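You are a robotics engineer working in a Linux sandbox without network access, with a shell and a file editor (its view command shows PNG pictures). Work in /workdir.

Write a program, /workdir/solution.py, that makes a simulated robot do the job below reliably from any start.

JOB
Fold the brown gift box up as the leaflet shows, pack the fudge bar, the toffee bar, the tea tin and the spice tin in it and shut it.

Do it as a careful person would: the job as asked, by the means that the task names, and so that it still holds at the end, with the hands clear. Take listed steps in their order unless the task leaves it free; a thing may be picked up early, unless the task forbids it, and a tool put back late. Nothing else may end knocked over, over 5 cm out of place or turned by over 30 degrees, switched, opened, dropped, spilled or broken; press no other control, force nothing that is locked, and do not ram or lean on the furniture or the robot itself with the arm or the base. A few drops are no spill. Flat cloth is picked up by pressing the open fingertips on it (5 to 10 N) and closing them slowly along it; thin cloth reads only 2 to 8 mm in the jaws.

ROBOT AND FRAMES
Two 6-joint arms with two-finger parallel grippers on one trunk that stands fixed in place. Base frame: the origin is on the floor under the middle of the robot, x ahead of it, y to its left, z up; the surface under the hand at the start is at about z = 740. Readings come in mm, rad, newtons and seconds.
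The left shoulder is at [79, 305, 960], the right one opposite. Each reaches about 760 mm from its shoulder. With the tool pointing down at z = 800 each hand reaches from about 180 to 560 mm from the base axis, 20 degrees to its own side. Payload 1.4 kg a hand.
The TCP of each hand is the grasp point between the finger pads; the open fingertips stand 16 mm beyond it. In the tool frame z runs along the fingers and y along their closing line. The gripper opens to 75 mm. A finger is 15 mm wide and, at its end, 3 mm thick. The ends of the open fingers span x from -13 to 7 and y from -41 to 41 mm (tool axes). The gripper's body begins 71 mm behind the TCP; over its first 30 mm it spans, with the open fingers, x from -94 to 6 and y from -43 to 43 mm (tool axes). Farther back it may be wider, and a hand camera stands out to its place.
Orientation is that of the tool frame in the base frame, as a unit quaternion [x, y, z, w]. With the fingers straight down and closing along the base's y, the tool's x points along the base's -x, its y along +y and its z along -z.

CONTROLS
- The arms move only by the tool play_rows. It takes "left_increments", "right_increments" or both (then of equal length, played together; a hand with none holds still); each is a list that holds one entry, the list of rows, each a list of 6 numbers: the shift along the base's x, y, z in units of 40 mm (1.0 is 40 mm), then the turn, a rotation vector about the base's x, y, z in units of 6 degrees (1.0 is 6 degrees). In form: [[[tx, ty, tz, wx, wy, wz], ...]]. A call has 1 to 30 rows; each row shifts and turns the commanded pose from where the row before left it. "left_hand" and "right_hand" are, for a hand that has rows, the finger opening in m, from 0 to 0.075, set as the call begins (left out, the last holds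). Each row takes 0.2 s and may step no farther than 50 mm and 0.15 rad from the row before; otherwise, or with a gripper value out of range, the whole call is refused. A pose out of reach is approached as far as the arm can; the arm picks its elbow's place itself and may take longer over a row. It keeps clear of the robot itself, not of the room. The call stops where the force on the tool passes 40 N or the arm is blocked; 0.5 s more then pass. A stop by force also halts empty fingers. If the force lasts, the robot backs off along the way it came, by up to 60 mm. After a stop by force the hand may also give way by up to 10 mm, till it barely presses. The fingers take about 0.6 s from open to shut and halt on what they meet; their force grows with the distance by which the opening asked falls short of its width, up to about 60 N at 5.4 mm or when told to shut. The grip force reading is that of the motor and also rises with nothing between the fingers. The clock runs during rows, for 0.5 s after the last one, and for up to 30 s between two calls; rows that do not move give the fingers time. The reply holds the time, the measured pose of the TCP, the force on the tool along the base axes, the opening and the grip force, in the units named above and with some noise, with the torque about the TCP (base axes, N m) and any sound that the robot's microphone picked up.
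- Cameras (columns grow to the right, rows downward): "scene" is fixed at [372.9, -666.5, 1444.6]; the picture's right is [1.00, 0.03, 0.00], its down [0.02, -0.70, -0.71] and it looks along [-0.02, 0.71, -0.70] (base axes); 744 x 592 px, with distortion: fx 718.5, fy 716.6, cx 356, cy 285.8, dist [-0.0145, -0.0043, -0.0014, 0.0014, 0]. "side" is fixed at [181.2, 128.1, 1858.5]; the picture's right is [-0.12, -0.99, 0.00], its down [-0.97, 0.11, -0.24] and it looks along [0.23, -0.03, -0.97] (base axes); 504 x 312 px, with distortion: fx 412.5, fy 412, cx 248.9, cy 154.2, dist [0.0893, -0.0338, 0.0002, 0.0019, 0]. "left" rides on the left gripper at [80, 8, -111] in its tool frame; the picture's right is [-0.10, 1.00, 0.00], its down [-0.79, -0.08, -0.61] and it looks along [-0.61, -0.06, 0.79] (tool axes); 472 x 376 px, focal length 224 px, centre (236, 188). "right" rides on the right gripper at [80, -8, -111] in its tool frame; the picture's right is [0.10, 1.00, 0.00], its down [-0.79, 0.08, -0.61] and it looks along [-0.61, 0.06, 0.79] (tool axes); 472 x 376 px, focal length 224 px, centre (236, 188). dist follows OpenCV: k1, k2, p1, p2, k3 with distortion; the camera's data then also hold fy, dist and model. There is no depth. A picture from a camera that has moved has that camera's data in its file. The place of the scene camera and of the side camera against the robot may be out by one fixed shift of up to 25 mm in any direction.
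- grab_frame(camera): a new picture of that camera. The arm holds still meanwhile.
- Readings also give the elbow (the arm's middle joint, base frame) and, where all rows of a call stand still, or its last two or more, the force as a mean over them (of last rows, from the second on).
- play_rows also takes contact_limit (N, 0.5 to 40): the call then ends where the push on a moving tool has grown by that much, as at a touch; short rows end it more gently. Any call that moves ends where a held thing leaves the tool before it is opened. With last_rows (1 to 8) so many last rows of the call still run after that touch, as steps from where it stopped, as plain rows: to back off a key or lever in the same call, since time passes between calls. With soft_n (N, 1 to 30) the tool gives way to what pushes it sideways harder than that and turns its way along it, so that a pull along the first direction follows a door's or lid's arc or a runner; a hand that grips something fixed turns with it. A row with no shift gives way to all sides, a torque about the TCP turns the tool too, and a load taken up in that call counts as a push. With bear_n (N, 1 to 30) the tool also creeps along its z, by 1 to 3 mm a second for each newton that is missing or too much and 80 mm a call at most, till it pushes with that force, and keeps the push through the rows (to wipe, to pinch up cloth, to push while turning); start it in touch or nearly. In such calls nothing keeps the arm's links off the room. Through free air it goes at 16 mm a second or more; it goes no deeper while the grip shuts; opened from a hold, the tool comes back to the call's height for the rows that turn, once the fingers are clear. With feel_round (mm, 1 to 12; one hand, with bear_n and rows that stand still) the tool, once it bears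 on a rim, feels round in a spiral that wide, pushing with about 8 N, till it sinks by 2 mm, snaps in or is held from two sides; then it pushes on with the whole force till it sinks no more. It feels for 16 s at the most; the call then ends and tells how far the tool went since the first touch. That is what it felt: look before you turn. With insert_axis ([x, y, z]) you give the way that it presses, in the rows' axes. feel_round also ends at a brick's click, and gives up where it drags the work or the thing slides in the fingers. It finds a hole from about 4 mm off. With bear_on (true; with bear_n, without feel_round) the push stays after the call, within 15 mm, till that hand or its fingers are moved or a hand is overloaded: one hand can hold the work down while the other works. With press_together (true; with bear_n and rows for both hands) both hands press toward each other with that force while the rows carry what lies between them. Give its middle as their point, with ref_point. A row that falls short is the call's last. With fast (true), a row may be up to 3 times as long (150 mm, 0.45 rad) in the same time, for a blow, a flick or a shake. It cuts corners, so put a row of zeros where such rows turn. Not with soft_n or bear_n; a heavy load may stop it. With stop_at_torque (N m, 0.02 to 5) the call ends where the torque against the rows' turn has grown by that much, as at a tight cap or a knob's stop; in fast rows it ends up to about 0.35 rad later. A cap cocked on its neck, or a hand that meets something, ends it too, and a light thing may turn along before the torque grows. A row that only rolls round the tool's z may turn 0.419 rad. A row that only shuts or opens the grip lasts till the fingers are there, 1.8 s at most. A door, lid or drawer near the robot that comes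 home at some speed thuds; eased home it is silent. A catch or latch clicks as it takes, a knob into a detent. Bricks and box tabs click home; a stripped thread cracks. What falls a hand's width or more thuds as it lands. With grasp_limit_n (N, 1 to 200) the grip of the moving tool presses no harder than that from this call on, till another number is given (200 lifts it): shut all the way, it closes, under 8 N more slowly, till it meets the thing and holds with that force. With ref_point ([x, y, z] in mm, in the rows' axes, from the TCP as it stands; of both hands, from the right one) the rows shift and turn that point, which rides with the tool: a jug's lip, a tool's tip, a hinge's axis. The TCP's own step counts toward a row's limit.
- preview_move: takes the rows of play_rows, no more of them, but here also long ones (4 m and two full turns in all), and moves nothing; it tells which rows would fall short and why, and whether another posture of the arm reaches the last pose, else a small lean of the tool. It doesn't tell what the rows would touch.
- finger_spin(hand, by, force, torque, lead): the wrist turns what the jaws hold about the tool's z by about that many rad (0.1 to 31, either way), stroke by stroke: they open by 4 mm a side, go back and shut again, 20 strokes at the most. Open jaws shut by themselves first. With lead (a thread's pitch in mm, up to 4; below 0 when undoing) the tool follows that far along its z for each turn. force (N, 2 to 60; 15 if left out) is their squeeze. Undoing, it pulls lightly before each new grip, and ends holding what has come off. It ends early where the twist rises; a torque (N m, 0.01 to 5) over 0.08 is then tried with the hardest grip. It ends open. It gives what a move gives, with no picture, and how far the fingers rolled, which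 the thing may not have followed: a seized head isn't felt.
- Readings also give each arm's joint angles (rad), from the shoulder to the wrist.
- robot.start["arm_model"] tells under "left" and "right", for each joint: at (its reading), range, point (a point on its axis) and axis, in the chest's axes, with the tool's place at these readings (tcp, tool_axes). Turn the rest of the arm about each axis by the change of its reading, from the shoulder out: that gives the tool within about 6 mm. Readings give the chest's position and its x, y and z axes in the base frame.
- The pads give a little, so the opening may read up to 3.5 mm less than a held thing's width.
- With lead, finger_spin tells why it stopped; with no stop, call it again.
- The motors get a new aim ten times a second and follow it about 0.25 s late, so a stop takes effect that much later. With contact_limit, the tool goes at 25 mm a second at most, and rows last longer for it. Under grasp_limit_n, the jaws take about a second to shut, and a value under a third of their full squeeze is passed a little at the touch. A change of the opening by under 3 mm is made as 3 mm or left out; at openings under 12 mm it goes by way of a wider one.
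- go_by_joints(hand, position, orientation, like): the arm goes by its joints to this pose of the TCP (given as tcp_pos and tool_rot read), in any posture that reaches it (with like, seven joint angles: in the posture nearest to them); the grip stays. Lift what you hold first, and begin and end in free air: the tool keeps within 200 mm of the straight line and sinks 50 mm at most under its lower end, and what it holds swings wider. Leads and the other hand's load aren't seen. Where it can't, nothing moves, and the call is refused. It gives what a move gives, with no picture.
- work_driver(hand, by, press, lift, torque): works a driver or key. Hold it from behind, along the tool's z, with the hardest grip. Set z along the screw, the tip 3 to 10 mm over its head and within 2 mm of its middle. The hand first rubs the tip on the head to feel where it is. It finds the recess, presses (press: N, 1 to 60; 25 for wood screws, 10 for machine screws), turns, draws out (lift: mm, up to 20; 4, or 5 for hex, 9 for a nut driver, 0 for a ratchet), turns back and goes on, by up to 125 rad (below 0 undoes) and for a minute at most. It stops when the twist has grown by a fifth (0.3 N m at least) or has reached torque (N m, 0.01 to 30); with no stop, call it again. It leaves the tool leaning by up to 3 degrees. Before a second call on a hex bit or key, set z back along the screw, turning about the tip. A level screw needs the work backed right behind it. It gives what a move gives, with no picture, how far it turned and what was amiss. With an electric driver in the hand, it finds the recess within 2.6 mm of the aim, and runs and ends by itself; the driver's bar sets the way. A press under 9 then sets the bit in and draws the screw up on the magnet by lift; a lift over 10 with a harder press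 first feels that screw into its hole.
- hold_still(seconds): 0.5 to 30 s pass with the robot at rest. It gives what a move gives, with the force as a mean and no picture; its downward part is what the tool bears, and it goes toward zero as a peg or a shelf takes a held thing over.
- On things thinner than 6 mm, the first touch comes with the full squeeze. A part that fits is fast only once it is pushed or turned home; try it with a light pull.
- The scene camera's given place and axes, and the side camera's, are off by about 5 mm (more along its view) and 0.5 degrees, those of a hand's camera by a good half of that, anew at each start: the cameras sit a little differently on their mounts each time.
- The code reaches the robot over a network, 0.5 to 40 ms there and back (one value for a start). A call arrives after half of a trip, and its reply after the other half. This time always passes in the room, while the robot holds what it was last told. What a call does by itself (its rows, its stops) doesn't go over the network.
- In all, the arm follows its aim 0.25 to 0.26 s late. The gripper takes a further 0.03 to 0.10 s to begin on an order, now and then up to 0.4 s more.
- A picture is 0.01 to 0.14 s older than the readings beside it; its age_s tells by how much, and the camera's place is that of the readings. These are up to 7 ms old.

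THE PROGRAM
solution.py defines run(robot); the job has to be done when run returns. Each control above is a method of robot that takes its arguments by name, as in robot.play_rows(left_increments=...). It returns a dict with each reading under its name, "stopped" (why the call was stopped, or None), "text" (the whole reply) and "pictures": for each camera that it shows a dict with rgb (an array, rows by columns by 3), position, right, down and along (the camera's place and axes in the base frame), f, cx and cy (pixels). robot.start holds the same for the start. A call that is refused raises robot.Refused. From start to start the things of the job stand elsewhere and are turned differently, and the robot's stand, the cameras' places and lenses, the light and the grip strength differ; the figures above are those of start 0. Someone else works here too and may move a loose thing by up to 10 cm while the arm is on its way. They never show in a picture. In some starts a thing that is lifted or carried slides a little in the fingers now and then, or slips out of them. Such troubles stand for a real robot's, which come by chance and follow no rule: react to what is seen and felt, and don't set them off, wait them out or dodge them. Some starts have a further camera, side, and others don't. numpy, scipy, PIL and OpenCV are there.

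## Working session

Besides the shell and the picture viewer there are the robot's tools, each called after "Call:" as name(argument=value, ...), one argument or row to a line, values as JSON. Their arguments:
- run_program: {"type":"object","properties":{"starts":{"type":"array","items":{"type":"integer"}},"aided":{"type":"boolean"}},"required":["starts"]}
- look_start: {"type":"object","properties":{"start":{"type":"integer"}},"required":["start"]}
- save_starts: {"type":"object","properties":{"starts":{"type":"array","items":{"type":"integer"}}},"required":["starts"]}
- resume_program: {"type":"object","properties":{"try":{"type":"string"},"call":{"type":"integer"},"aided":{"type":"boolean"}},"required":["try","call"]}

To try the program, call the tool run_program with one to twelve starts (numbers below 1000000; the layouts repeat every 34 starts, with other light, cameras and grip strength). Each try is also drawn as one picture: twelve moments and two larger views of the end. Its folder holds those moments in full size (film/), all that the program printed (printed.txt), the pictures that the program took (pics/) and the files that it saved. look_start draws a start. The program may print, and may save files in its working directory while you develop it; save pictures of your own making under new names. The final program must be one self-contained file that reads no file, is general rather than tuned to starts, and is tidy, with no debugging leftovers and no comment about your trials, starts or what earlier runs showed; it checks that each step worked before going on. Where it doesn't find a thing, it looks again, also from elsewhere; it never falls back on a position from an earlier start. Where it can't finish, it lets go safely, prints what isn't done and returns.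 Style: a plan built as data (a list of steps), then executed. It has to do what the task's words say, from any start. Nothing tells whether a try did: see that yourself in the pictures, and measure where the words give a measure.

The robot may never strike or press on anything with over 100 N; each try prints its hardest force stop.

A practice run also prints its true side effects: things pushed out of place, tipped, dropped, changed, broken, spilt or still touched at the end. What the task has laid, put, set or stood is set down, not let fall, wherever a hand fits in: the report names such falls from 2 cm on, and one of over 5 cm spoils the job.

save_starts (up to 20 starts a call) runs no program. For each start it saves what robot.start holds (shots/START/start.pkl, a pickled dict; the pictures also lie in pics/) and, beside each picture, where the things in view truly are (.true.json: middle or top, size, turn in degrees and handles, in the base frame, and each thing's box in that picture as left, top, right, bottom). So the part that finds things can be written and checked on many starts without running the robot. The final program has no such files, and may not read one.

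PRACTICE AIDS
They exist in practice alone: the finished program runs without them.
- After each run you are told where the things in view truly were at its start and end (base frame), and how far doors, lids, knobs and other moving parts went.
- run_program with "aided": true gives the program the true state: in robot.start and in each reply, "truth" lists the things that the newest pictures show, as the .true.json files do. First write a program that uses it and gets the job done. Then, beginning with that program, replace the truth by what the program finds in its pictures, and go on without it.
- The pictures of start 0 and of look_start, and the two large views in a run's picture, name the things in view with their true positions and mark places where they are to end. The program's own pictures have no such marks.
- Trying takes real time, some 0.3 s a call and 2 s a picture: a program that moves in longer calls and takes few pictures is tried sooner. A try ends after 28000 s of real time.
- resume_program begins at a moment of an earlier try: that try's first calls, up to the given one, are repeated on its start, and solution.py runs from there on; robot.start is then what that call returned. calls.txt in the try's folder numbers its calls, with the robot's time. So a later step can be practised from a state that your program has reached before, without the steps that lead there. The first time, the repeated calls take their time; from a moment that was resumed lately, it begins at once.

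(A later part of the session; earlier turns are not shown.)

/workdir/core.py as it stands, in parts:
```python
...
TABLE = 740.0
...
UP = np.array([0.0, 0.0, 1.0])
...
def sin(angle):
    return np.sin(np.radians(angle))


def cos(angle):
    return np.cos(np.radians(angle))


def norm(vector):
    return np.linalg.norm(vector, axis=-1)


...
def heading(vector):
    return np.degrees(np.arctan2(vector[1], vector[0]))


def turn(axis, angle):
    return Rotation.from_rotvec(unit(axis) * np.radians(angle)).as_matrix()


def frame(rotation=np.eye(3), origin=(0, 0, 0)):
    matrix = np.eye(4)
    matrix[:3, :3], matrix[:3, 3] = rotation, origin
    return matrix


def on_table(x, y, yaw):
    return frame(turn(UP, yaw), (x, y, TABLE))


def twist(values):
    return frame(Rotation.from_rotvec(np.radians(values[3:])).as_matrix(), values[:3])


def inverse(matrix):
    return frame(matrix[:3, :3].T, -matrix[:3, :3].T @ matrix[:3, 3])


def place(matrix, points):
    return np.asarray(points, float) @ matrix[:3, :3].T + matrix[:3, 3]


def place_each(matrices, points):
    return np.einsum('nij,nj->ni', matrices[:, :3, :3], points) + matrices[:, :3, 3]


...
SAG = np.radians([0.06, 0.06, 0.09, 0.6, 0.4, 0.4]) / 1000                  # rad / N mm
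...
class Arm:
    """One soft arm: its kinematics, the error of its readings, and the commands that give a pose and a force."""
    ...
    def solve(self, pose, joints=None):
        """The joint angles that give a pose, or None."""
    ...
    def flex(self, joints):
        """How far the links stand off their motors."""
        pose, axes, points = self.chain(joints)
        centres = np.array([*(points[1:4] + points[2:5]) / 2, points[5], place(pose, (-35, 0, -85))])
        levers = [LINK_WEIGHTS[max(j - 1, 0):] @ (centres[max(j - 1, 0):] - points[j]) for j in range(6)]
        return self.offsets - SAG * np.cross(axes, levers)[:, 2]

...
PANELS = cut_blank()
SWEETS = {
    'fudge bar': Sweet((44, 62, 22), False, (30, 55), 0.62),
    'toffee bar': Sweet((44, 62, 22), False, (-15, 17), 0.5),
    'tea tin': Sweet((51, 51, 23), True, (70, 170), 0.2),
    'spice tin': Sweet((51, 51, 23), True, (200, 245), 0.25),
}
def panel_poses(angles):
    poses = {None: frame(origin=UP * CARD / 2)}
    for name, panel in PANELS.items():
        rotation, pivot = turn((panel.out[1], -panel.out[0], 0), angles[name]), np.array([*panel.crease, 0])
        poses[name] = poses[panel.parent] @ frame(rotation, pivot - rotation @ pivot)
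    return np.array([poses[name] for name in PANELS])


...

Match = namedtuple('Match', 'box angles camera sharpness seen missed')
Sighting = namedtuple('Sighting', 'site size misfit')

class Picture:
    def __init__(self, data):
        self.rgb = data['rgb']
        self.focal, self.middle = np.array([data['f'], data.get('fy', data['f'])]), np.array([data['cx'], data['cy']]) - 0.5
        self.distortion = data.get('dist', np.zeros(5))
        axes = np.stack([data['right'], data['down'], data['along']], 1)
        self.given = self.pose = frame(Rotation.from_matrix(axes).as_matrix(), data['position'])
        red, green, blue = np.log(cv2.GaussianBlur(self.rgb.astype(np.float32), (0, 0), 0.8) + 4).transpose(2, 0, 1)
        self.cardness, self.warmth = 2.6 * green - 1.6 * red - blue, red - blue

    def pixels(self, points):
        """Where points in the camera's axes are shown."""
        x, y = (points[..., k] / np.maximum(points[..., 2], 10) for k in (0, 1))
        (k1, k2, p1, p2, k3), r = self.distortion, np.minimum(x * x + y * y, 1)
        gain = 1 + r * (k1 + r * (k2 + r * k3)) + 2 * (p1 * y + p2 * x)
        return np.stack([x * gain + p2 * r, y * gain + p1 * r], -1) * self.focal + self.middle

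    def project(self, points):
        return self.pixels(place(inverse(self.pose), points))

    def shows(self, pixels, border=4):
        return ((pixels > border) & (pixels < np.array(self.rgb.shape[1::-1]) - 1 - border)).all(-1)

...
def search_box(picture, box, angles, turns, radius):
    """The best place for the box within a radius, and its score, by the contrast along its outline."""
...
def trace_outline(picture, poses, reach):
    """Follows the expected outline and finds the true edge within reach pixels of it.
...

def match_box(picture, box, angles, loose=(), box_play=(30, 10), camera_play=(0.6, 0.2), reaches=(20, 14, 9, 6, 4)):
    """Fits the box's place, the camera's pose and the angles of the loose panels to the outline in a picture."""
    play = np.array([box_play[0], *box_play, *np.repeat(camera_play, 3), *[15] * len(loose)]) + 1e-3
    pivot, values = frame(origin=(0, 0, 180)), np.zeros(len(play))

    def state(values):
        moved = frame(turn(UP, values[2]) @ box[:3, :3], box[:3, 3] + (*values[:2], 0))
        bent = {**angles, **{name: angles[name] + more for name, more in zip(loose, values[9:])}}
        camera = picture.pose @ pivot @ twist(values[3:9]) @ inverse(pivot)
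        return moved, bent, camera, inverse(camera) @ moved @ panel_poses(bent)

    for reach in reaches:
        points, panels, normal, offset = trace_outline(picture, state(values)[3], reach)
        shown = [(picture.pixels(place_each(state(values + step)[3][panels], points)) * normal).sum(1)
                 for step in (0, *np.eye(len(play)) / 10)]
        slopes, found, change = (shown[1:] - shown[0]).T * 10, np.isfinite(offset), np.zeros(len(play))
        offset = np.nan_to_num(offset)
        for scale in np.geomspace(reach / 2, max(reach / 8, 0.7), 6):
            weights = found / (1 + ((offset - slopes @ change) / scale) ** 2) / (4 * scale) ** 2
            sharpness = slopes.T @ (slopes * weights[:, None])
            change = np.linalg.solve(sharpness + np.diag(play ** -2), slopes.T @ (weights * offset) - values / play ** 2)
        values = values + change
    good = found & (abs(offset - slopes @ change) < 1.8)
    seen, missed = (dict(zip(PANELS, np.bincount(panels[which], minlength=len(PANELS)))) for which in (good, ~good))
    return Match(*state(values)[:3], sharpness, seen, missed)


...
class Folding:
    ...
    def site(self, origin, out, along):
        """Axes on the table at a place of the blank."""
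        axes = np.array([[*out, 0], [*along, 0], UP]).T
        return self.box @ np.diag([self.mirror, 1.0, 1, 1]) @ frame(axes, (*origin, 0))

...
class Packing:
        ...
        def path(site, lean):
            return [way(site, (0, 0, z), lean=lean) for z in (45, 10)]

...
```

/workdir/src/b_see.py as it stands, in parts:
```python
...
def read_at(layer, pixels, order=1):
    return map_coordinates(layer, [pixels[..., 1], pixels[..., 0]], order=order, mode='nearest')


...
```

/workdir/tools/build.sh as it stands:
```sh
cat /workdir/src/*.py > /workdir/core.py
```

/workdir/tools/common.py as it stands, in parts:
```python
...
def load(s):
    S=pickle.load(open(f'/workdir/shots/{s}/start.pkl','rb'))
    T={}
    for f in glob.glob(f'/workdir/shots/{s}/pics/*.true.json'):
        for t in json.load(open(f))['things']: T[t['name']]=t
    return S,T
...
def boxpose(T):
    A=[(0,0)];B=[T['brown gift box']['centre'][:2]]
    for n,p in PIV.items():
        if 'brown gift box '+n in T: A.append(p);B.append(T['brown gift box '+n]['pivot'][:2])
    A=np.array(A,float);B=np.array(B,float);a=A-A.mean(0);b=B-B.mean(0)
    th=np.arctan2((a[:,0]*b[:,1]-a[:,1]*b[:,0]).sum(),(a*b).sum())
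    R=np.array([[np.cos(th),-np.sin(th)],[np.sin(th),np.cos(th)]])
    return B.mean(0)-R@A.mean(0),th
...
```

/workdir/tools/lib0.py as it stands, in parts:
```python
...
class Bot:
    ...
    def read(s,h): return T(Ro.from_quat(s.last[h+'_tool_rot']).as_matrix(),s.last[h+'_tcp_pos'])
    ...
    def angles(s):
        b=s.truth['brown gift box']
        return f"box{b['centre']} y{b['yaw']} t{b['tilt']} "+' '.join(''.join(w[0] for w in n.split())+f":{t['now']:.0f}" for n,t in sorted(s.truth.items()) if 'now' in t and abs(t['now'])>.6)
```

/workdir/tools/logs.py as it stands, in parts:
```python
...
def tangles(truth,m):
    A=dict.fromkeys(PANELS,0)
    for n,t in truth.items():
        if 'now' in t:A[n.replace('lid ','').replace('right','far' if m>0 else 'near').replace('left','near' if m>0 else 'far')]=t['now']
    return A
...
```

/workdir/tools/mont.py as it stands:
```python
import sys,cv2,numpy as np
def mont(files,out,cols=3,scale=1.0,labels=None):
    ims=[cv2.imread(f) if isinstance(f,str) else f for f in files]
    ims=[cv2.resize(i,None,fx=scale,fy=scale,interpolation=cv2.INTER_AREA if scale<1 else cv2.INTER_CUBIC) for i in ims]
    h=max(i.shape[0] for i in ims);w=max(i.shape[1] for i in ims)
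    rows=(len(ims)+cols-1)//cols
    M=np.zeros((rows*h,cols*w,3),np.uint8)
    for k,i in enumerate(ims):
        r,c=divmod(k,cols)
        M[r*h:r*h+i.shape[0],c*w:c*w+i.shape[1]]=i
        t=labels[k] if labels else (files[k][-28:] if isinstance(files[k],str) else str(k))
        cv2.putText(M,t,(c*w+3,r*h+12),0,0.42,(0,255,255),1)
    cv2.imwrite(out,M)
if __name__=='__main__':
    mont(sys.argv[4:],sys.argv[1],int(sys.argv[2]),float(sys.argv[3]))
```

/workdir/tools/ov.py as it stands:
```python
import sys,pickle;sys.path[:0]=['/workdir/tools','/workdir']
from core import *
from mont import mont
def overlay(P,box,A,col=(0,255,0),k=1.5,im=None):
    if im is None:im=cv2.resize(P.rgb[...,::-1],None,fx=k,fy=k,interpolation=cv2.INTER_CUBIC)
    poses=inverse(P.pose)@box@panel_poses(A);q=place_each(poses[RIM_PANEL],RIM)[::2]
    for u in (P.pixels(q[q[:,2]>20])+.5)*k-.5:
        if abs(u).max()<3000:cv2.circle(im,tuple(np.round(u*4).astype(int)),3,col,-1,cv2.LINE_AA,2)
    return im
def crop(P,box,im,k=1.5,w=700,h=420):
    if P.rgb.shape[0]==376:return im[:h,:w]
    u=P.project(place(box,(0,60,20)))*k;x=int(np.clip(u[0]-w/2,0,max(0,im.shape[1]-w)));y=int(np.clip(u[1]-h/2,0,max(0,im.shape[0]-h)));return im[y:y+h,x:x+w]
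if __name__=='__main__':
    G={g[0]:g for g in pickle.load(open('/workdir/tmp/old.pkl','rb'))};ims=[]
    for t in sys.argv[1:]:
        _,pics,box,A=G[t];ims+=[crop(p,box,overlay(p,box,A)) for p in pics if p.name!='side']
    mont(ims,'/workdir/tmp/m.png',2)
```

View /workdir/tmp/m.png

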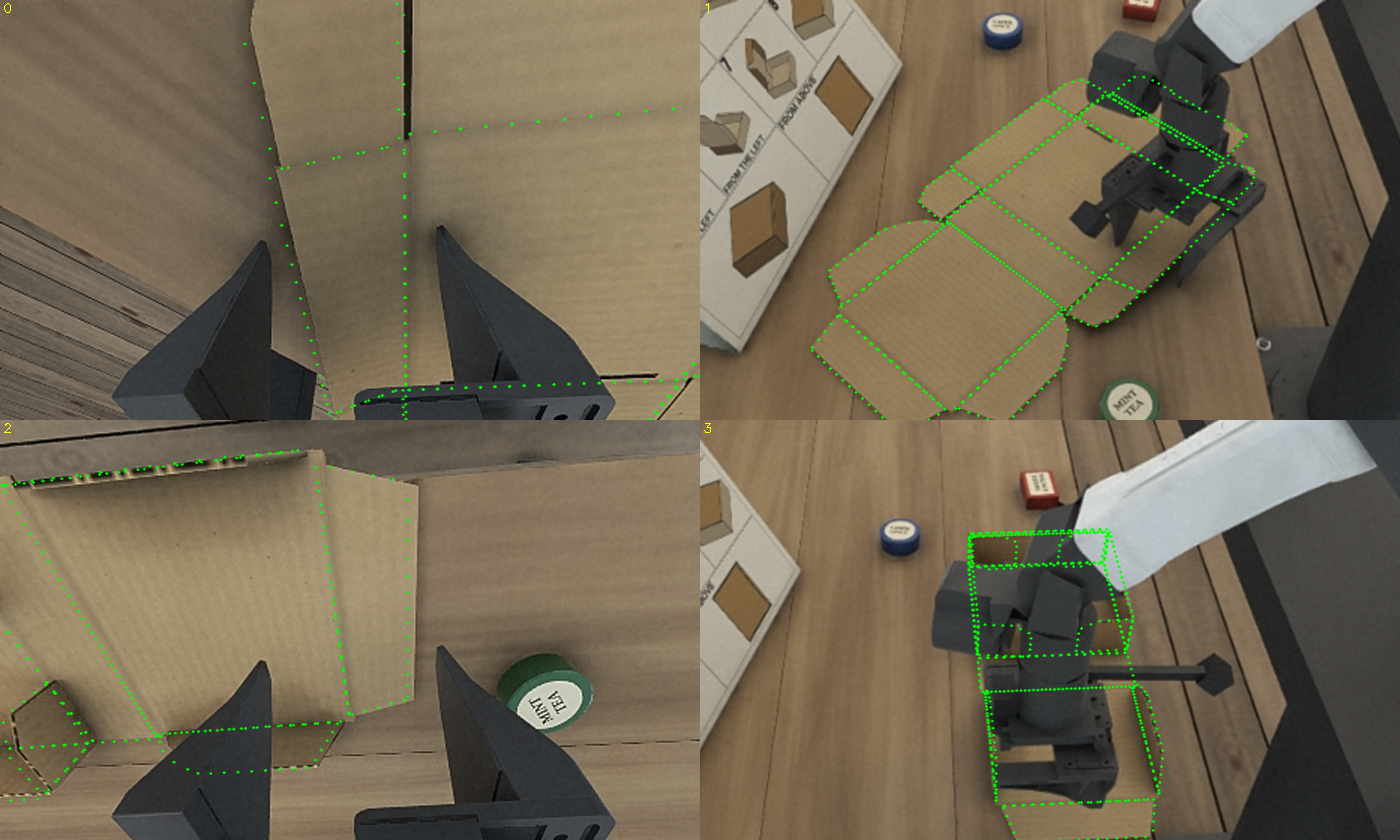

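```bash
cd /workdir
cat > tmp/er.py <<'E'
import sys,pickle,glob;sys.path[:0]=['/workdir/tools','/workdir']
from core import *
from common import load
np.set_printoptions(suppress=True,precision=2,linewidth=160)
S,T=load(13)
for h in('left','right'):
    a=Arm(h,S);E=[]
    for r in(27,36,42,44):
        L=pickle.load(open(glob.glob('/workdir/runs/%03d*/log.pkl'%r)[0],'rb'))['errs']
        E+=[e for e in L if e[0]==h and e[6].startswith('travel')]
    err=np.degrees([e[2]-e[1]-e[4] for e in E]);sense=np.array([e[3] for e in E]);g=np.array([a.flex(e[1])/SAG/1000 for e in E])
    print(h,len(E),'mean',err.mean(0),'sd',err.std(0))
    for j in range(6):
        A=np.c_[np.ones(len(E)),sense[:,j],g[:,j]];x=np.linalg.lstsq(A,err[:,j],rcond=1e-3)[0];x2=np.linalg.lstsq(A[:,1:],err[:,j],rcond=1e-3)[0]
        print(j,x,'%.2f'%(err[:,j]-A@x).std(),'| g %.1f..%.1f'%(g[:,j].min(),g[:,j].max()),x2,'%.2f'%(err[:,j]-A[:,1:]@x2).std())
E
python tmp/er.py
```

```text
Traceback (most recent call last):
  File "/workdir/tmp/er.py", line 9, in <module>
    L=pickle.load(open(glob.glob('/workdir/runs/%03d*/log.pkl'%r)[0],'rb'))['errs']
      ~~~~~~~~~~~~~~~~~~~~~~~~~~~~~~~~~~~~~~~~~~~~~~~~~~~~~~~~~~~~~~~~~~~~~^^^^^^^^
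KeyError: 'errs'
```

```bash
cd /workdir; sed -i "s/\['errs'\]/.get('errs',[])/; s/in(27,36,42,44)/in range(28,47)/" tmp/er.py; python tmp/er.py
```

```text
left 51 mean [ 0.07 -0.3   0.47 -0.15  0.05  0.19] sd [0.23 1.11 0.54 1.3  0.33 0.25]
0 [0.06 0.12 0.  ] 0.20 | g 0.0..0.0 [0.12 0.  ] 0.20
1 [-1.16 -0.31  0.11] 1.07 | g 4.9..13.2 [-0.17 -0.02] 1.11
2 [-1.69  0.22  0.44] 0.47 | g 2.7..5.9 [0.15 0.09] 0.51
3 [-0.47  0.09  0.79] 1.27 | g -0.0..1.2 [0.12 0.15] 1.29
4 [ 0.07  0.22 -0.45] 0.24 | g -0.1..0.4 [ 0.24 -0.13] 0.24
5 [0.21 0.14 3.37] 0.21 | g -0.0..0.0 [ 0.11 -3.69] 0.23
right 65 mean [ 0.15 -0.17  0.3  -0.13  0.1   0.1 ] sd [0.21 0.31 0.37 0.48 0.43 0.3 ]
0 [0.15 0.01 0.  ] 0.21 | g 0.0..0.0 [0.01 0.  ] 0.21
1 [-0.35  0.04  0.03] 0.29 | g 2.3..12.4 [ 0.08 -0.02] 0.31
2 [-0.32  0.15  0.12] 0.34 | g 2.8..5.3 [0.14 0.06] 0.34
3 [-0.12  0.19 -0.03] 0.45 | g -0.6..1.0 [ 0.19 -0.19] 0.45
4 [0.01 0.15 0.52] 0.41 | g -0.1..0.6 [0.15 0.55] 0.41
5 [ 0.07  0.1  -2.12] 0.28 | g -0.1..0.0 [ 0.09 -3.71] 0.28
```

```bash
cd /workdir; python - <<'E'
import re
s=open('src/b_see.py').read()
i=s.index('def match_box')
s=s[:i]+'''def match_box(pictures, box, angles, loose=(), box_play=(30, 10), reaches=(20, 14, 9, 6, 4)):
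    """Fits the box's place, the angles of the loose panels and the cameras' poses to the outline in some pictures."""
    play = np.concatenate([box_play[:1], box_play, [15] * len(loose), *[np.repeat(p.play, 3) for p in pictures]]) + 1e-3
    values, shared = np.zeros(len(play)), 3 + len(loose)

    def state(values, number=0):
        moved = frame(turn(UP, values[2]) @ box[:3, :3], box[:3, 3] + (*values[:2], 0))
        bent = {**angles, **{name: angles[name] + more for name, more in zip(loose, values[3:])}}
        camera = pictures[number].pose @ FOCUS @ twist(values[shared + 6 * number:][:6]) @ inverse(FOCUS)
        return moved, bent, camera, inverse(camera) @ moved @ panel_poses(bent)

    def measure(number, reach):
        picture, own = pictures[number], np.r_[:shared, shared + 6 * number + np.arange(6)]
        points, panels, normal, offset = trace_outline(picture, state(values, number)[3], reach)
        shown = [(picture.pixels(place_each(state(values + step, number)[3][panels], points)) * normal).sum(1)
                 for step in (0, *np.eye(len(play))[own] / 10)]
        return (shown[1:] - shown[0]).T @ np.eye(len(play))[own] * 10, offset

    for reach in reaches:
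        slopes, offset = map(np.concatenate, zip(*(measure(number, reach) for number in range(len(pictures)))))
        found, offset, change = np.isfinite(offset), np.nan_to_num(offset), np.zeros(len(play))
        for scale in np.geomspace(reach / 2, max(reach / 8, 0.7), 6):
            weights = found / (1 + ((offset - slopes @ change) / scale) ** 2) / (4 * scale) ** 2
            sharpness = slopes.T @ (slopes * weights[:, None]) + np.diag(play ** -2)
            change = np.linalg.solve(sharpness, slopes.T @ (weights * offset) - values / play ** 2)
        values = values + change
    good = found & (abs(offset - slopes @ change) < 1.8)
    return Match(*state(values)[:3], np.linalg.inv(sharpness), good.sum(), (~good).sum())


def merit(match):
    return match.seen - match.missed


def corners_of(sweet):
    turns = np.arange(0, 360, 15)
    plan = np.c_[cos(turns), sin(turns)] if sweet.round else np.array(list(product((-1, 1), repeat=2)))
    return np.array([(x / 2, y / 2, z) for x, y in plan for z in (0, 1)]) * sweet.size


def sight_sweet(picture, sweet):
    """The site on the table of the patch of a sweet's colour whose outline fits its shape best, or None."""
    hue, saturation, value = cv2.cvtColor(cv2.GaussianBlur(picture.rgb.astype(np.float32), (0, 0), 0.6), cv2.COLOR_RGB2HSV).transpose(2, 0, 1)
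    mask = ((hue - sweet.hues[0]) % 360 < np.ptp(sweet.hues)) & (saturation > sweet.saturation) & (value > 20)
    count, patches, stats, middles = cv2.connectedComponentsWithStats(cv2.morphologyEx(mask.astype(np.uint8), cv2.MORPH_CLOSE, np.ones((3, 3))))
    turns, corners, found = np.arange(0, 360, 10), corners_of(sweet), []
    ways = np.array([cos(turns), sin(turns)])
    for number in range(1, count):
        ray = picture.pose[:3, :3] @ (*(middles[number] - picture.middle) / picture.focal, 1)
        depth = (picture.pose[2, 3] - TABLE - 12) / max(-ray[2], 0.01)
        spot, scale = picture.pose[:3, 3] + ray * depth, depth / picture.focal[0]
        if not (140 < spot[0] < 820 and abs(spot[1]) < 720 and 30 < stats[number, 2:4].max() * scale < 130):
            continue
        extent = (np.argwhere(patches == number)[:, ::-1] @ ways).max(0) + 0.3

        def errors(values):
            return ((picture.project(place(on_table(*values), corners)) @ ways).max(0) - extent) * scale

        fits = [least_squares(errors, (*spot[:2], yaw), loss='soft_l1', max_nfev=15) for yaw in (10, 70, 130)[:1 if sweet.round else 3]]
        best = min(fits, key=lambda fit: fit.cost)
        found.append(Sighting(on_table(*best.x), abs(best.fun).mean()))
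    return sorted(found, key=lambda sighting: sighting.misfit)
'''
s=s.replace("Match = namedtuple('Match', 'box angles camera sharpness seen missed')\nSighting = namedtuple('Sighting', 'site size misfit')","Match = namedtuple('Match', 'box angles camera spread seen missed')\nSighting = namedtuple('Sighting', 'site misfit')\nFOCUS = frame(origin=(0, 0, 180))")
s=s.replace("        red, green, blue = np.log","        self.play = (15, 0.5)\n        red, green, blue = np.log")
open('src/b_see.py','w').write(s)
E
sh tools/build.sh
cat > tools/vt2.py <<'E'
import sys,time,os,pickle;sys.path[:0]=['/workdir/tools','/workdir']
from core import *
from common import load,boxpose
from mont import mont
flat=dict.fromkeys(PANELS,0);K='/workdir/tmp/scenecal.pkl';C=pickle.load(open(K,'rb')) if os.path.exists(K) else {};ims=[];lab=[];M=[]
for s in range(34):
    S,T=load(s);p,th=boxpose(T);B=on_table(*p,np.degrees(th));P=Picture(S['pictures']['scene'])
    if s not in C:
        b,_=search_box(P,B,flat,(-2,0,2),60);P.pose=B@inverse(b)@P.pose
        C[s]=match_box([P],B,flat,box_play=(0,0),reaches=(9,6,4,4)).camera
    P.pose=C[s];o=''
    for n,sw in SWEETS.items():
        if n not in T:continue
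        c=np.array(T[n]['centre']);u=P.project(c);F=sight_sweet(P,sw)
        ok=[f for f in F if norm(f.site[:2,3]-c[:2])<25];bad=[f for f in F if norm(f.site[:2,3]-c[:2])>=25 and f.misfit<6]
        if ok:M.append((ok[0].misfit,norm(ok[0].site[:2,3]-c[:2]),0 if sw.round else abs((heading(ok[0].site[:,1])-T[n]['yaw']+90)%180-90)))
        show=[(u,'%d %s %s'%(s,n[:3],'%.1f'%ok[0].misfit if ok else '-'))] if P.shows(u) and(not ok or ok[0].misfit>3) else []
        show+=[(P.project(f.site[:3,3]),'%d BAD%s%.1f'%(s,n[:2],f.misfit)) for f in bad]
        for u,l in show:ims.append(cv2.getRectSubPix(P.rgb[...,::-1].copy(),(70,70),tuple(map(float,u))));lab.append(l)
pickle.dump(C,open(K,'wb'));print(len(M),np.percentile(M,[50,90,97],axis=0).round(1));mont(ims[:40],'/workdir/tmp/m.png',10,2,lab)
E
time python tools/vt2.py
```

```text
124 [[2.6 2.2 0. ]
 [5.9 4.2 5.3]
 [8.8 5.  9.8]]
real	0m7.616s
user	0m7.598s
sys	0m0.337s
```

View /workdir/tmp/m.png

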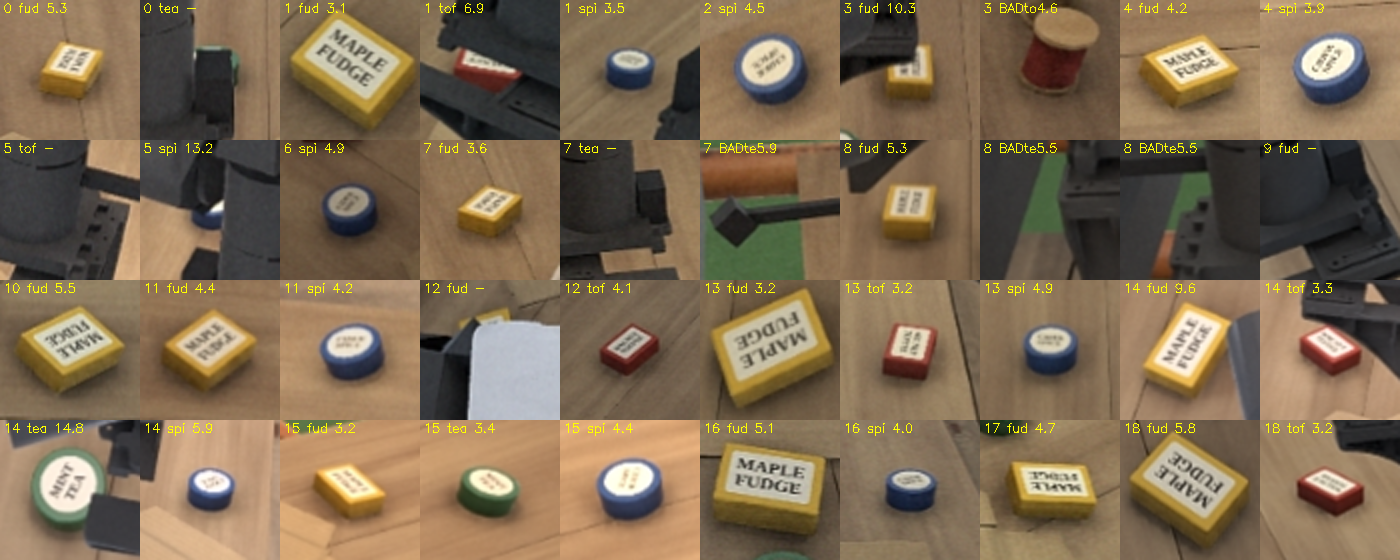

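```bash
cd /workdir; python - <<'E'
s=open('src/b_see.py').read()
s=s.replace("""        found.append(Sighting(on_table(*best.x), abs(best.fun).mean()))
    return sorted(found, key=lambda sighting: sighting.misfit)
""","""        label = picture.project(place(on_table(*best.x), list(product(range(-12, 13, 4), range(-12, 13, 4), sweet.size[2:]))))
        white = (read_at(saturation, label) < 0.3) & (read_at(value, label) > 0.8 * np.median(value[patches == number]))
        found.append(Sighting(on_table(*best.x), abs(best.fun).mean() + 6 * (white.mean() < 0.25)))
    return [sighting for sighting in found if sighting.misfit < 8]
""").replace('''"""The site on the table of the patch of a sweet's colour whose outline fits its shape best, or None."""''','''"""The sites of all patches that have a sweet's colour and outline; one without the white label has to fit closely."""''')
open('src/b_see.py','w').write(s)
E
sh tools/build.sh; sed -i 's/f.misfit<6/f.misfit<8/; s/misfit>3)/misfit>6.5)/' tools/vt2.py; python tools/vt2.py
python - <<'E'
import sys;sys.path[:0]=['/workdir/tools']
from common import *
for s in range(34):
    S,T=load(s)
    print(s,*[(n[:12],[int(v) for v in t.get('centre',t.get('top'))[:2]],[int(v) for v in t['size']] if s==0 else '',int(t.get('yaw',0))) for n,t in T.items() if 'gift box' not in n and not n.endswith((' bar',' tin'))],end='; ')
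E
```

```text
119 [[2.5 2.2 0. ]
 [5.5 4.1 5.2]
 [6.4 5.  8.8]]
0; 1; 2; 3; 4; 5; 6; 7; 8; 9; 10; 11; 12; 13; 14; 15; 16; 17; 18; 19; 20; 21; 22; 23; 24; 25; 26; 27; 28; 29; 30; 31; 32; 33; 
```

View /workdir/tmp/m.png

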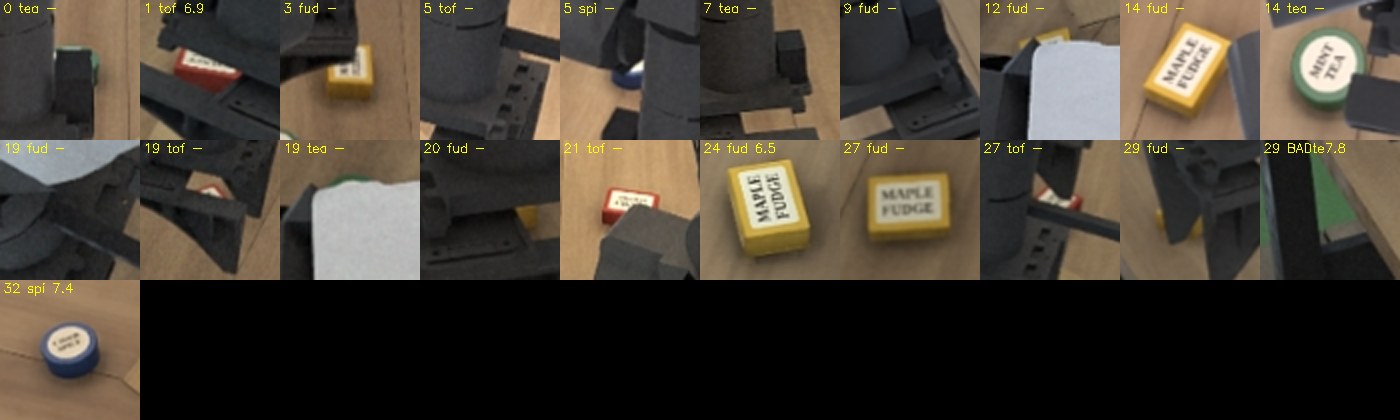

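```bash
cd /workdir; python - <<'E'
s=open('src/b_see.py').read()
i=s.index('def sight_sweet')
s=s[:i]+'''def patches_of(picture, sweet):
    """The outlines of the patches of a sweet's colour, for several limits of saturation."""
    tinted = ((picture.hue - sweet.hues[0]) % 360 < np.ptp(sweet.hues)) & (picture.value > 20)
    for limit in sweet.saturation + np.linspace(-0.1, 0.1, 5):
        mask = cv2.morphologyEx(np.uint8(tinted & (picture.saturation > limit)), cv2.MORPH_CLOSE, np.ones((3, 3)))
        yield from (outline[:, 0] for outline in cv2.findContours(mask, cv2.RETR_LIST, cv2.CHAIN_APPROX_NONE)[0] if len(outline) > 40)


def sight_sweet(picture, sweet):
    """The sites of the patches that have a sweet's colour and shape; one without the white label has to fit closely."""
    turns, corners, found = np.arange(0, 360, 10), corners_of(sweet), []
    ways, label = np.array([cos(turns), sin(turns)]), list(product(range(-12, 13, 4), range(-12, 13, 4), sweet.size[2:]))
    for outline in patches_of(picture, sweet):
        ray = picture.pose[:3, :3] @ (*(outline.mean(0) - picture.middle) / picture.focal, 1)
        depth = (picture.pose[2, 3] - TABLE - 12) / max(-ray[2], 0.01)
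        spot, scale, extent = picture.pose[:3, 3] + ray * depth, depth / picture.focal[0], (outline @ ways).max(0) + 0.3
        if not (140 < spot[0] < 820 and abs(spot[1]) < 720 and 35 < np.ptp(outline, 0).max() * scale < 120):
            continue

        def errors(values):
            return ((picture.project(place(on_table(*values), corners)) @ ways).max(0) - extent) * scale

        fits = [least_squares(errors, (*spot[:2], yaw), loss='soft_l1', max_nfev=15) for yaw in (10, 70, 130)[2 * sweet.round:]]
        best = min(fits, key=lambda fit: fit.cost)
        top = picture.project(place(on_table(*best.x), label))
        white = (read_at(picture.saturation, top) < 0.3) & (read_at(picture.value, top) > 0.8 * np.median(read_at(picture.value, outline)))
        found.append(Sighting(on_table(*best.x), abs(best.fun).mean() + 6 * (white.mean() < 0.25)))
    return sorted((sighting for sighting in found if sighting.misfit < 7.5), key=lambda sighting: sighting.misfit)
'''
s=s.replace("""        red, green, blue = np.log(cv2.GaussianBlur(self.rgb.astype(np.float32), (0, 0), 0.8) + 4).transpose(2, 0, 1)
""","""        smooth = cv2.GaussianBlur(self.rgb.astype(np.float32), (0, 0), 0.7)
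        self.hue, self.saturation, self.value = cv2.cvtColor(smooth, cv2.COLOR_RGB2HSV).transpose(2, 0, 1)
        red, green, blue = np.log(smooth + 4).transpose(2, 0, 1)
""")
open('src/b_see.py','w').write(s)
E
sh tools/build.sh; time python tools/vt2.py; cp tmp/m.png tmp/m2.png
python - <<'E'
import sys,pickle;sys.path[:0]=['/workdir/tools','/workdir']
from core import *
from common import load
from mont import mont
C=pickle.load(open('/workdir/tmp/scenecal.pkl','rb'));ims=[]
X,Y=np.meshgrid(np.arange(950,130,-6.),np.arange(800,-800,-6.),indexing='ij')
for s in range(34):
    P=Picture(load(s)[0]['pictures']['scene']);P.pose=C[s];u=P.project(np.dstack([X,Y,X*0+740])).astype(np.float32)
    im=cv2.remap(P.rgb[...,::-1].copy(),u,None,cv2.INTER_LINEAR)
    for g in(1,-1):cv2.rectangle(im,(int((800-g*360)/6),int((950-520)/6)),(int((800-g*570)/6),int((950-330)/6)),(0,255,0))
    ims.append(im)
mont(ims,'/workdir/tmp/m.png',6,1)
a=cv2.imread('/workdir/tmp/m.png');b=cv2.imread('/workdir/tmp/m2.png');b=cv2.resize(b,None,fx=.7,fy=.7);cv2.imwrite('/workdir/tmp/m.png',np.vstack([a,np.pad(b,((0,0),(0,a.shape[1]-b.shape[1]),(0,0)))]))
E
```

```text
123 [[1.7 2.  0. ]
 [3.5 3.6 2.7]
 [4.4 4.3 5.8]]
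real	0m14.912s
user	0m15.010s
sys	0m0.317s
```

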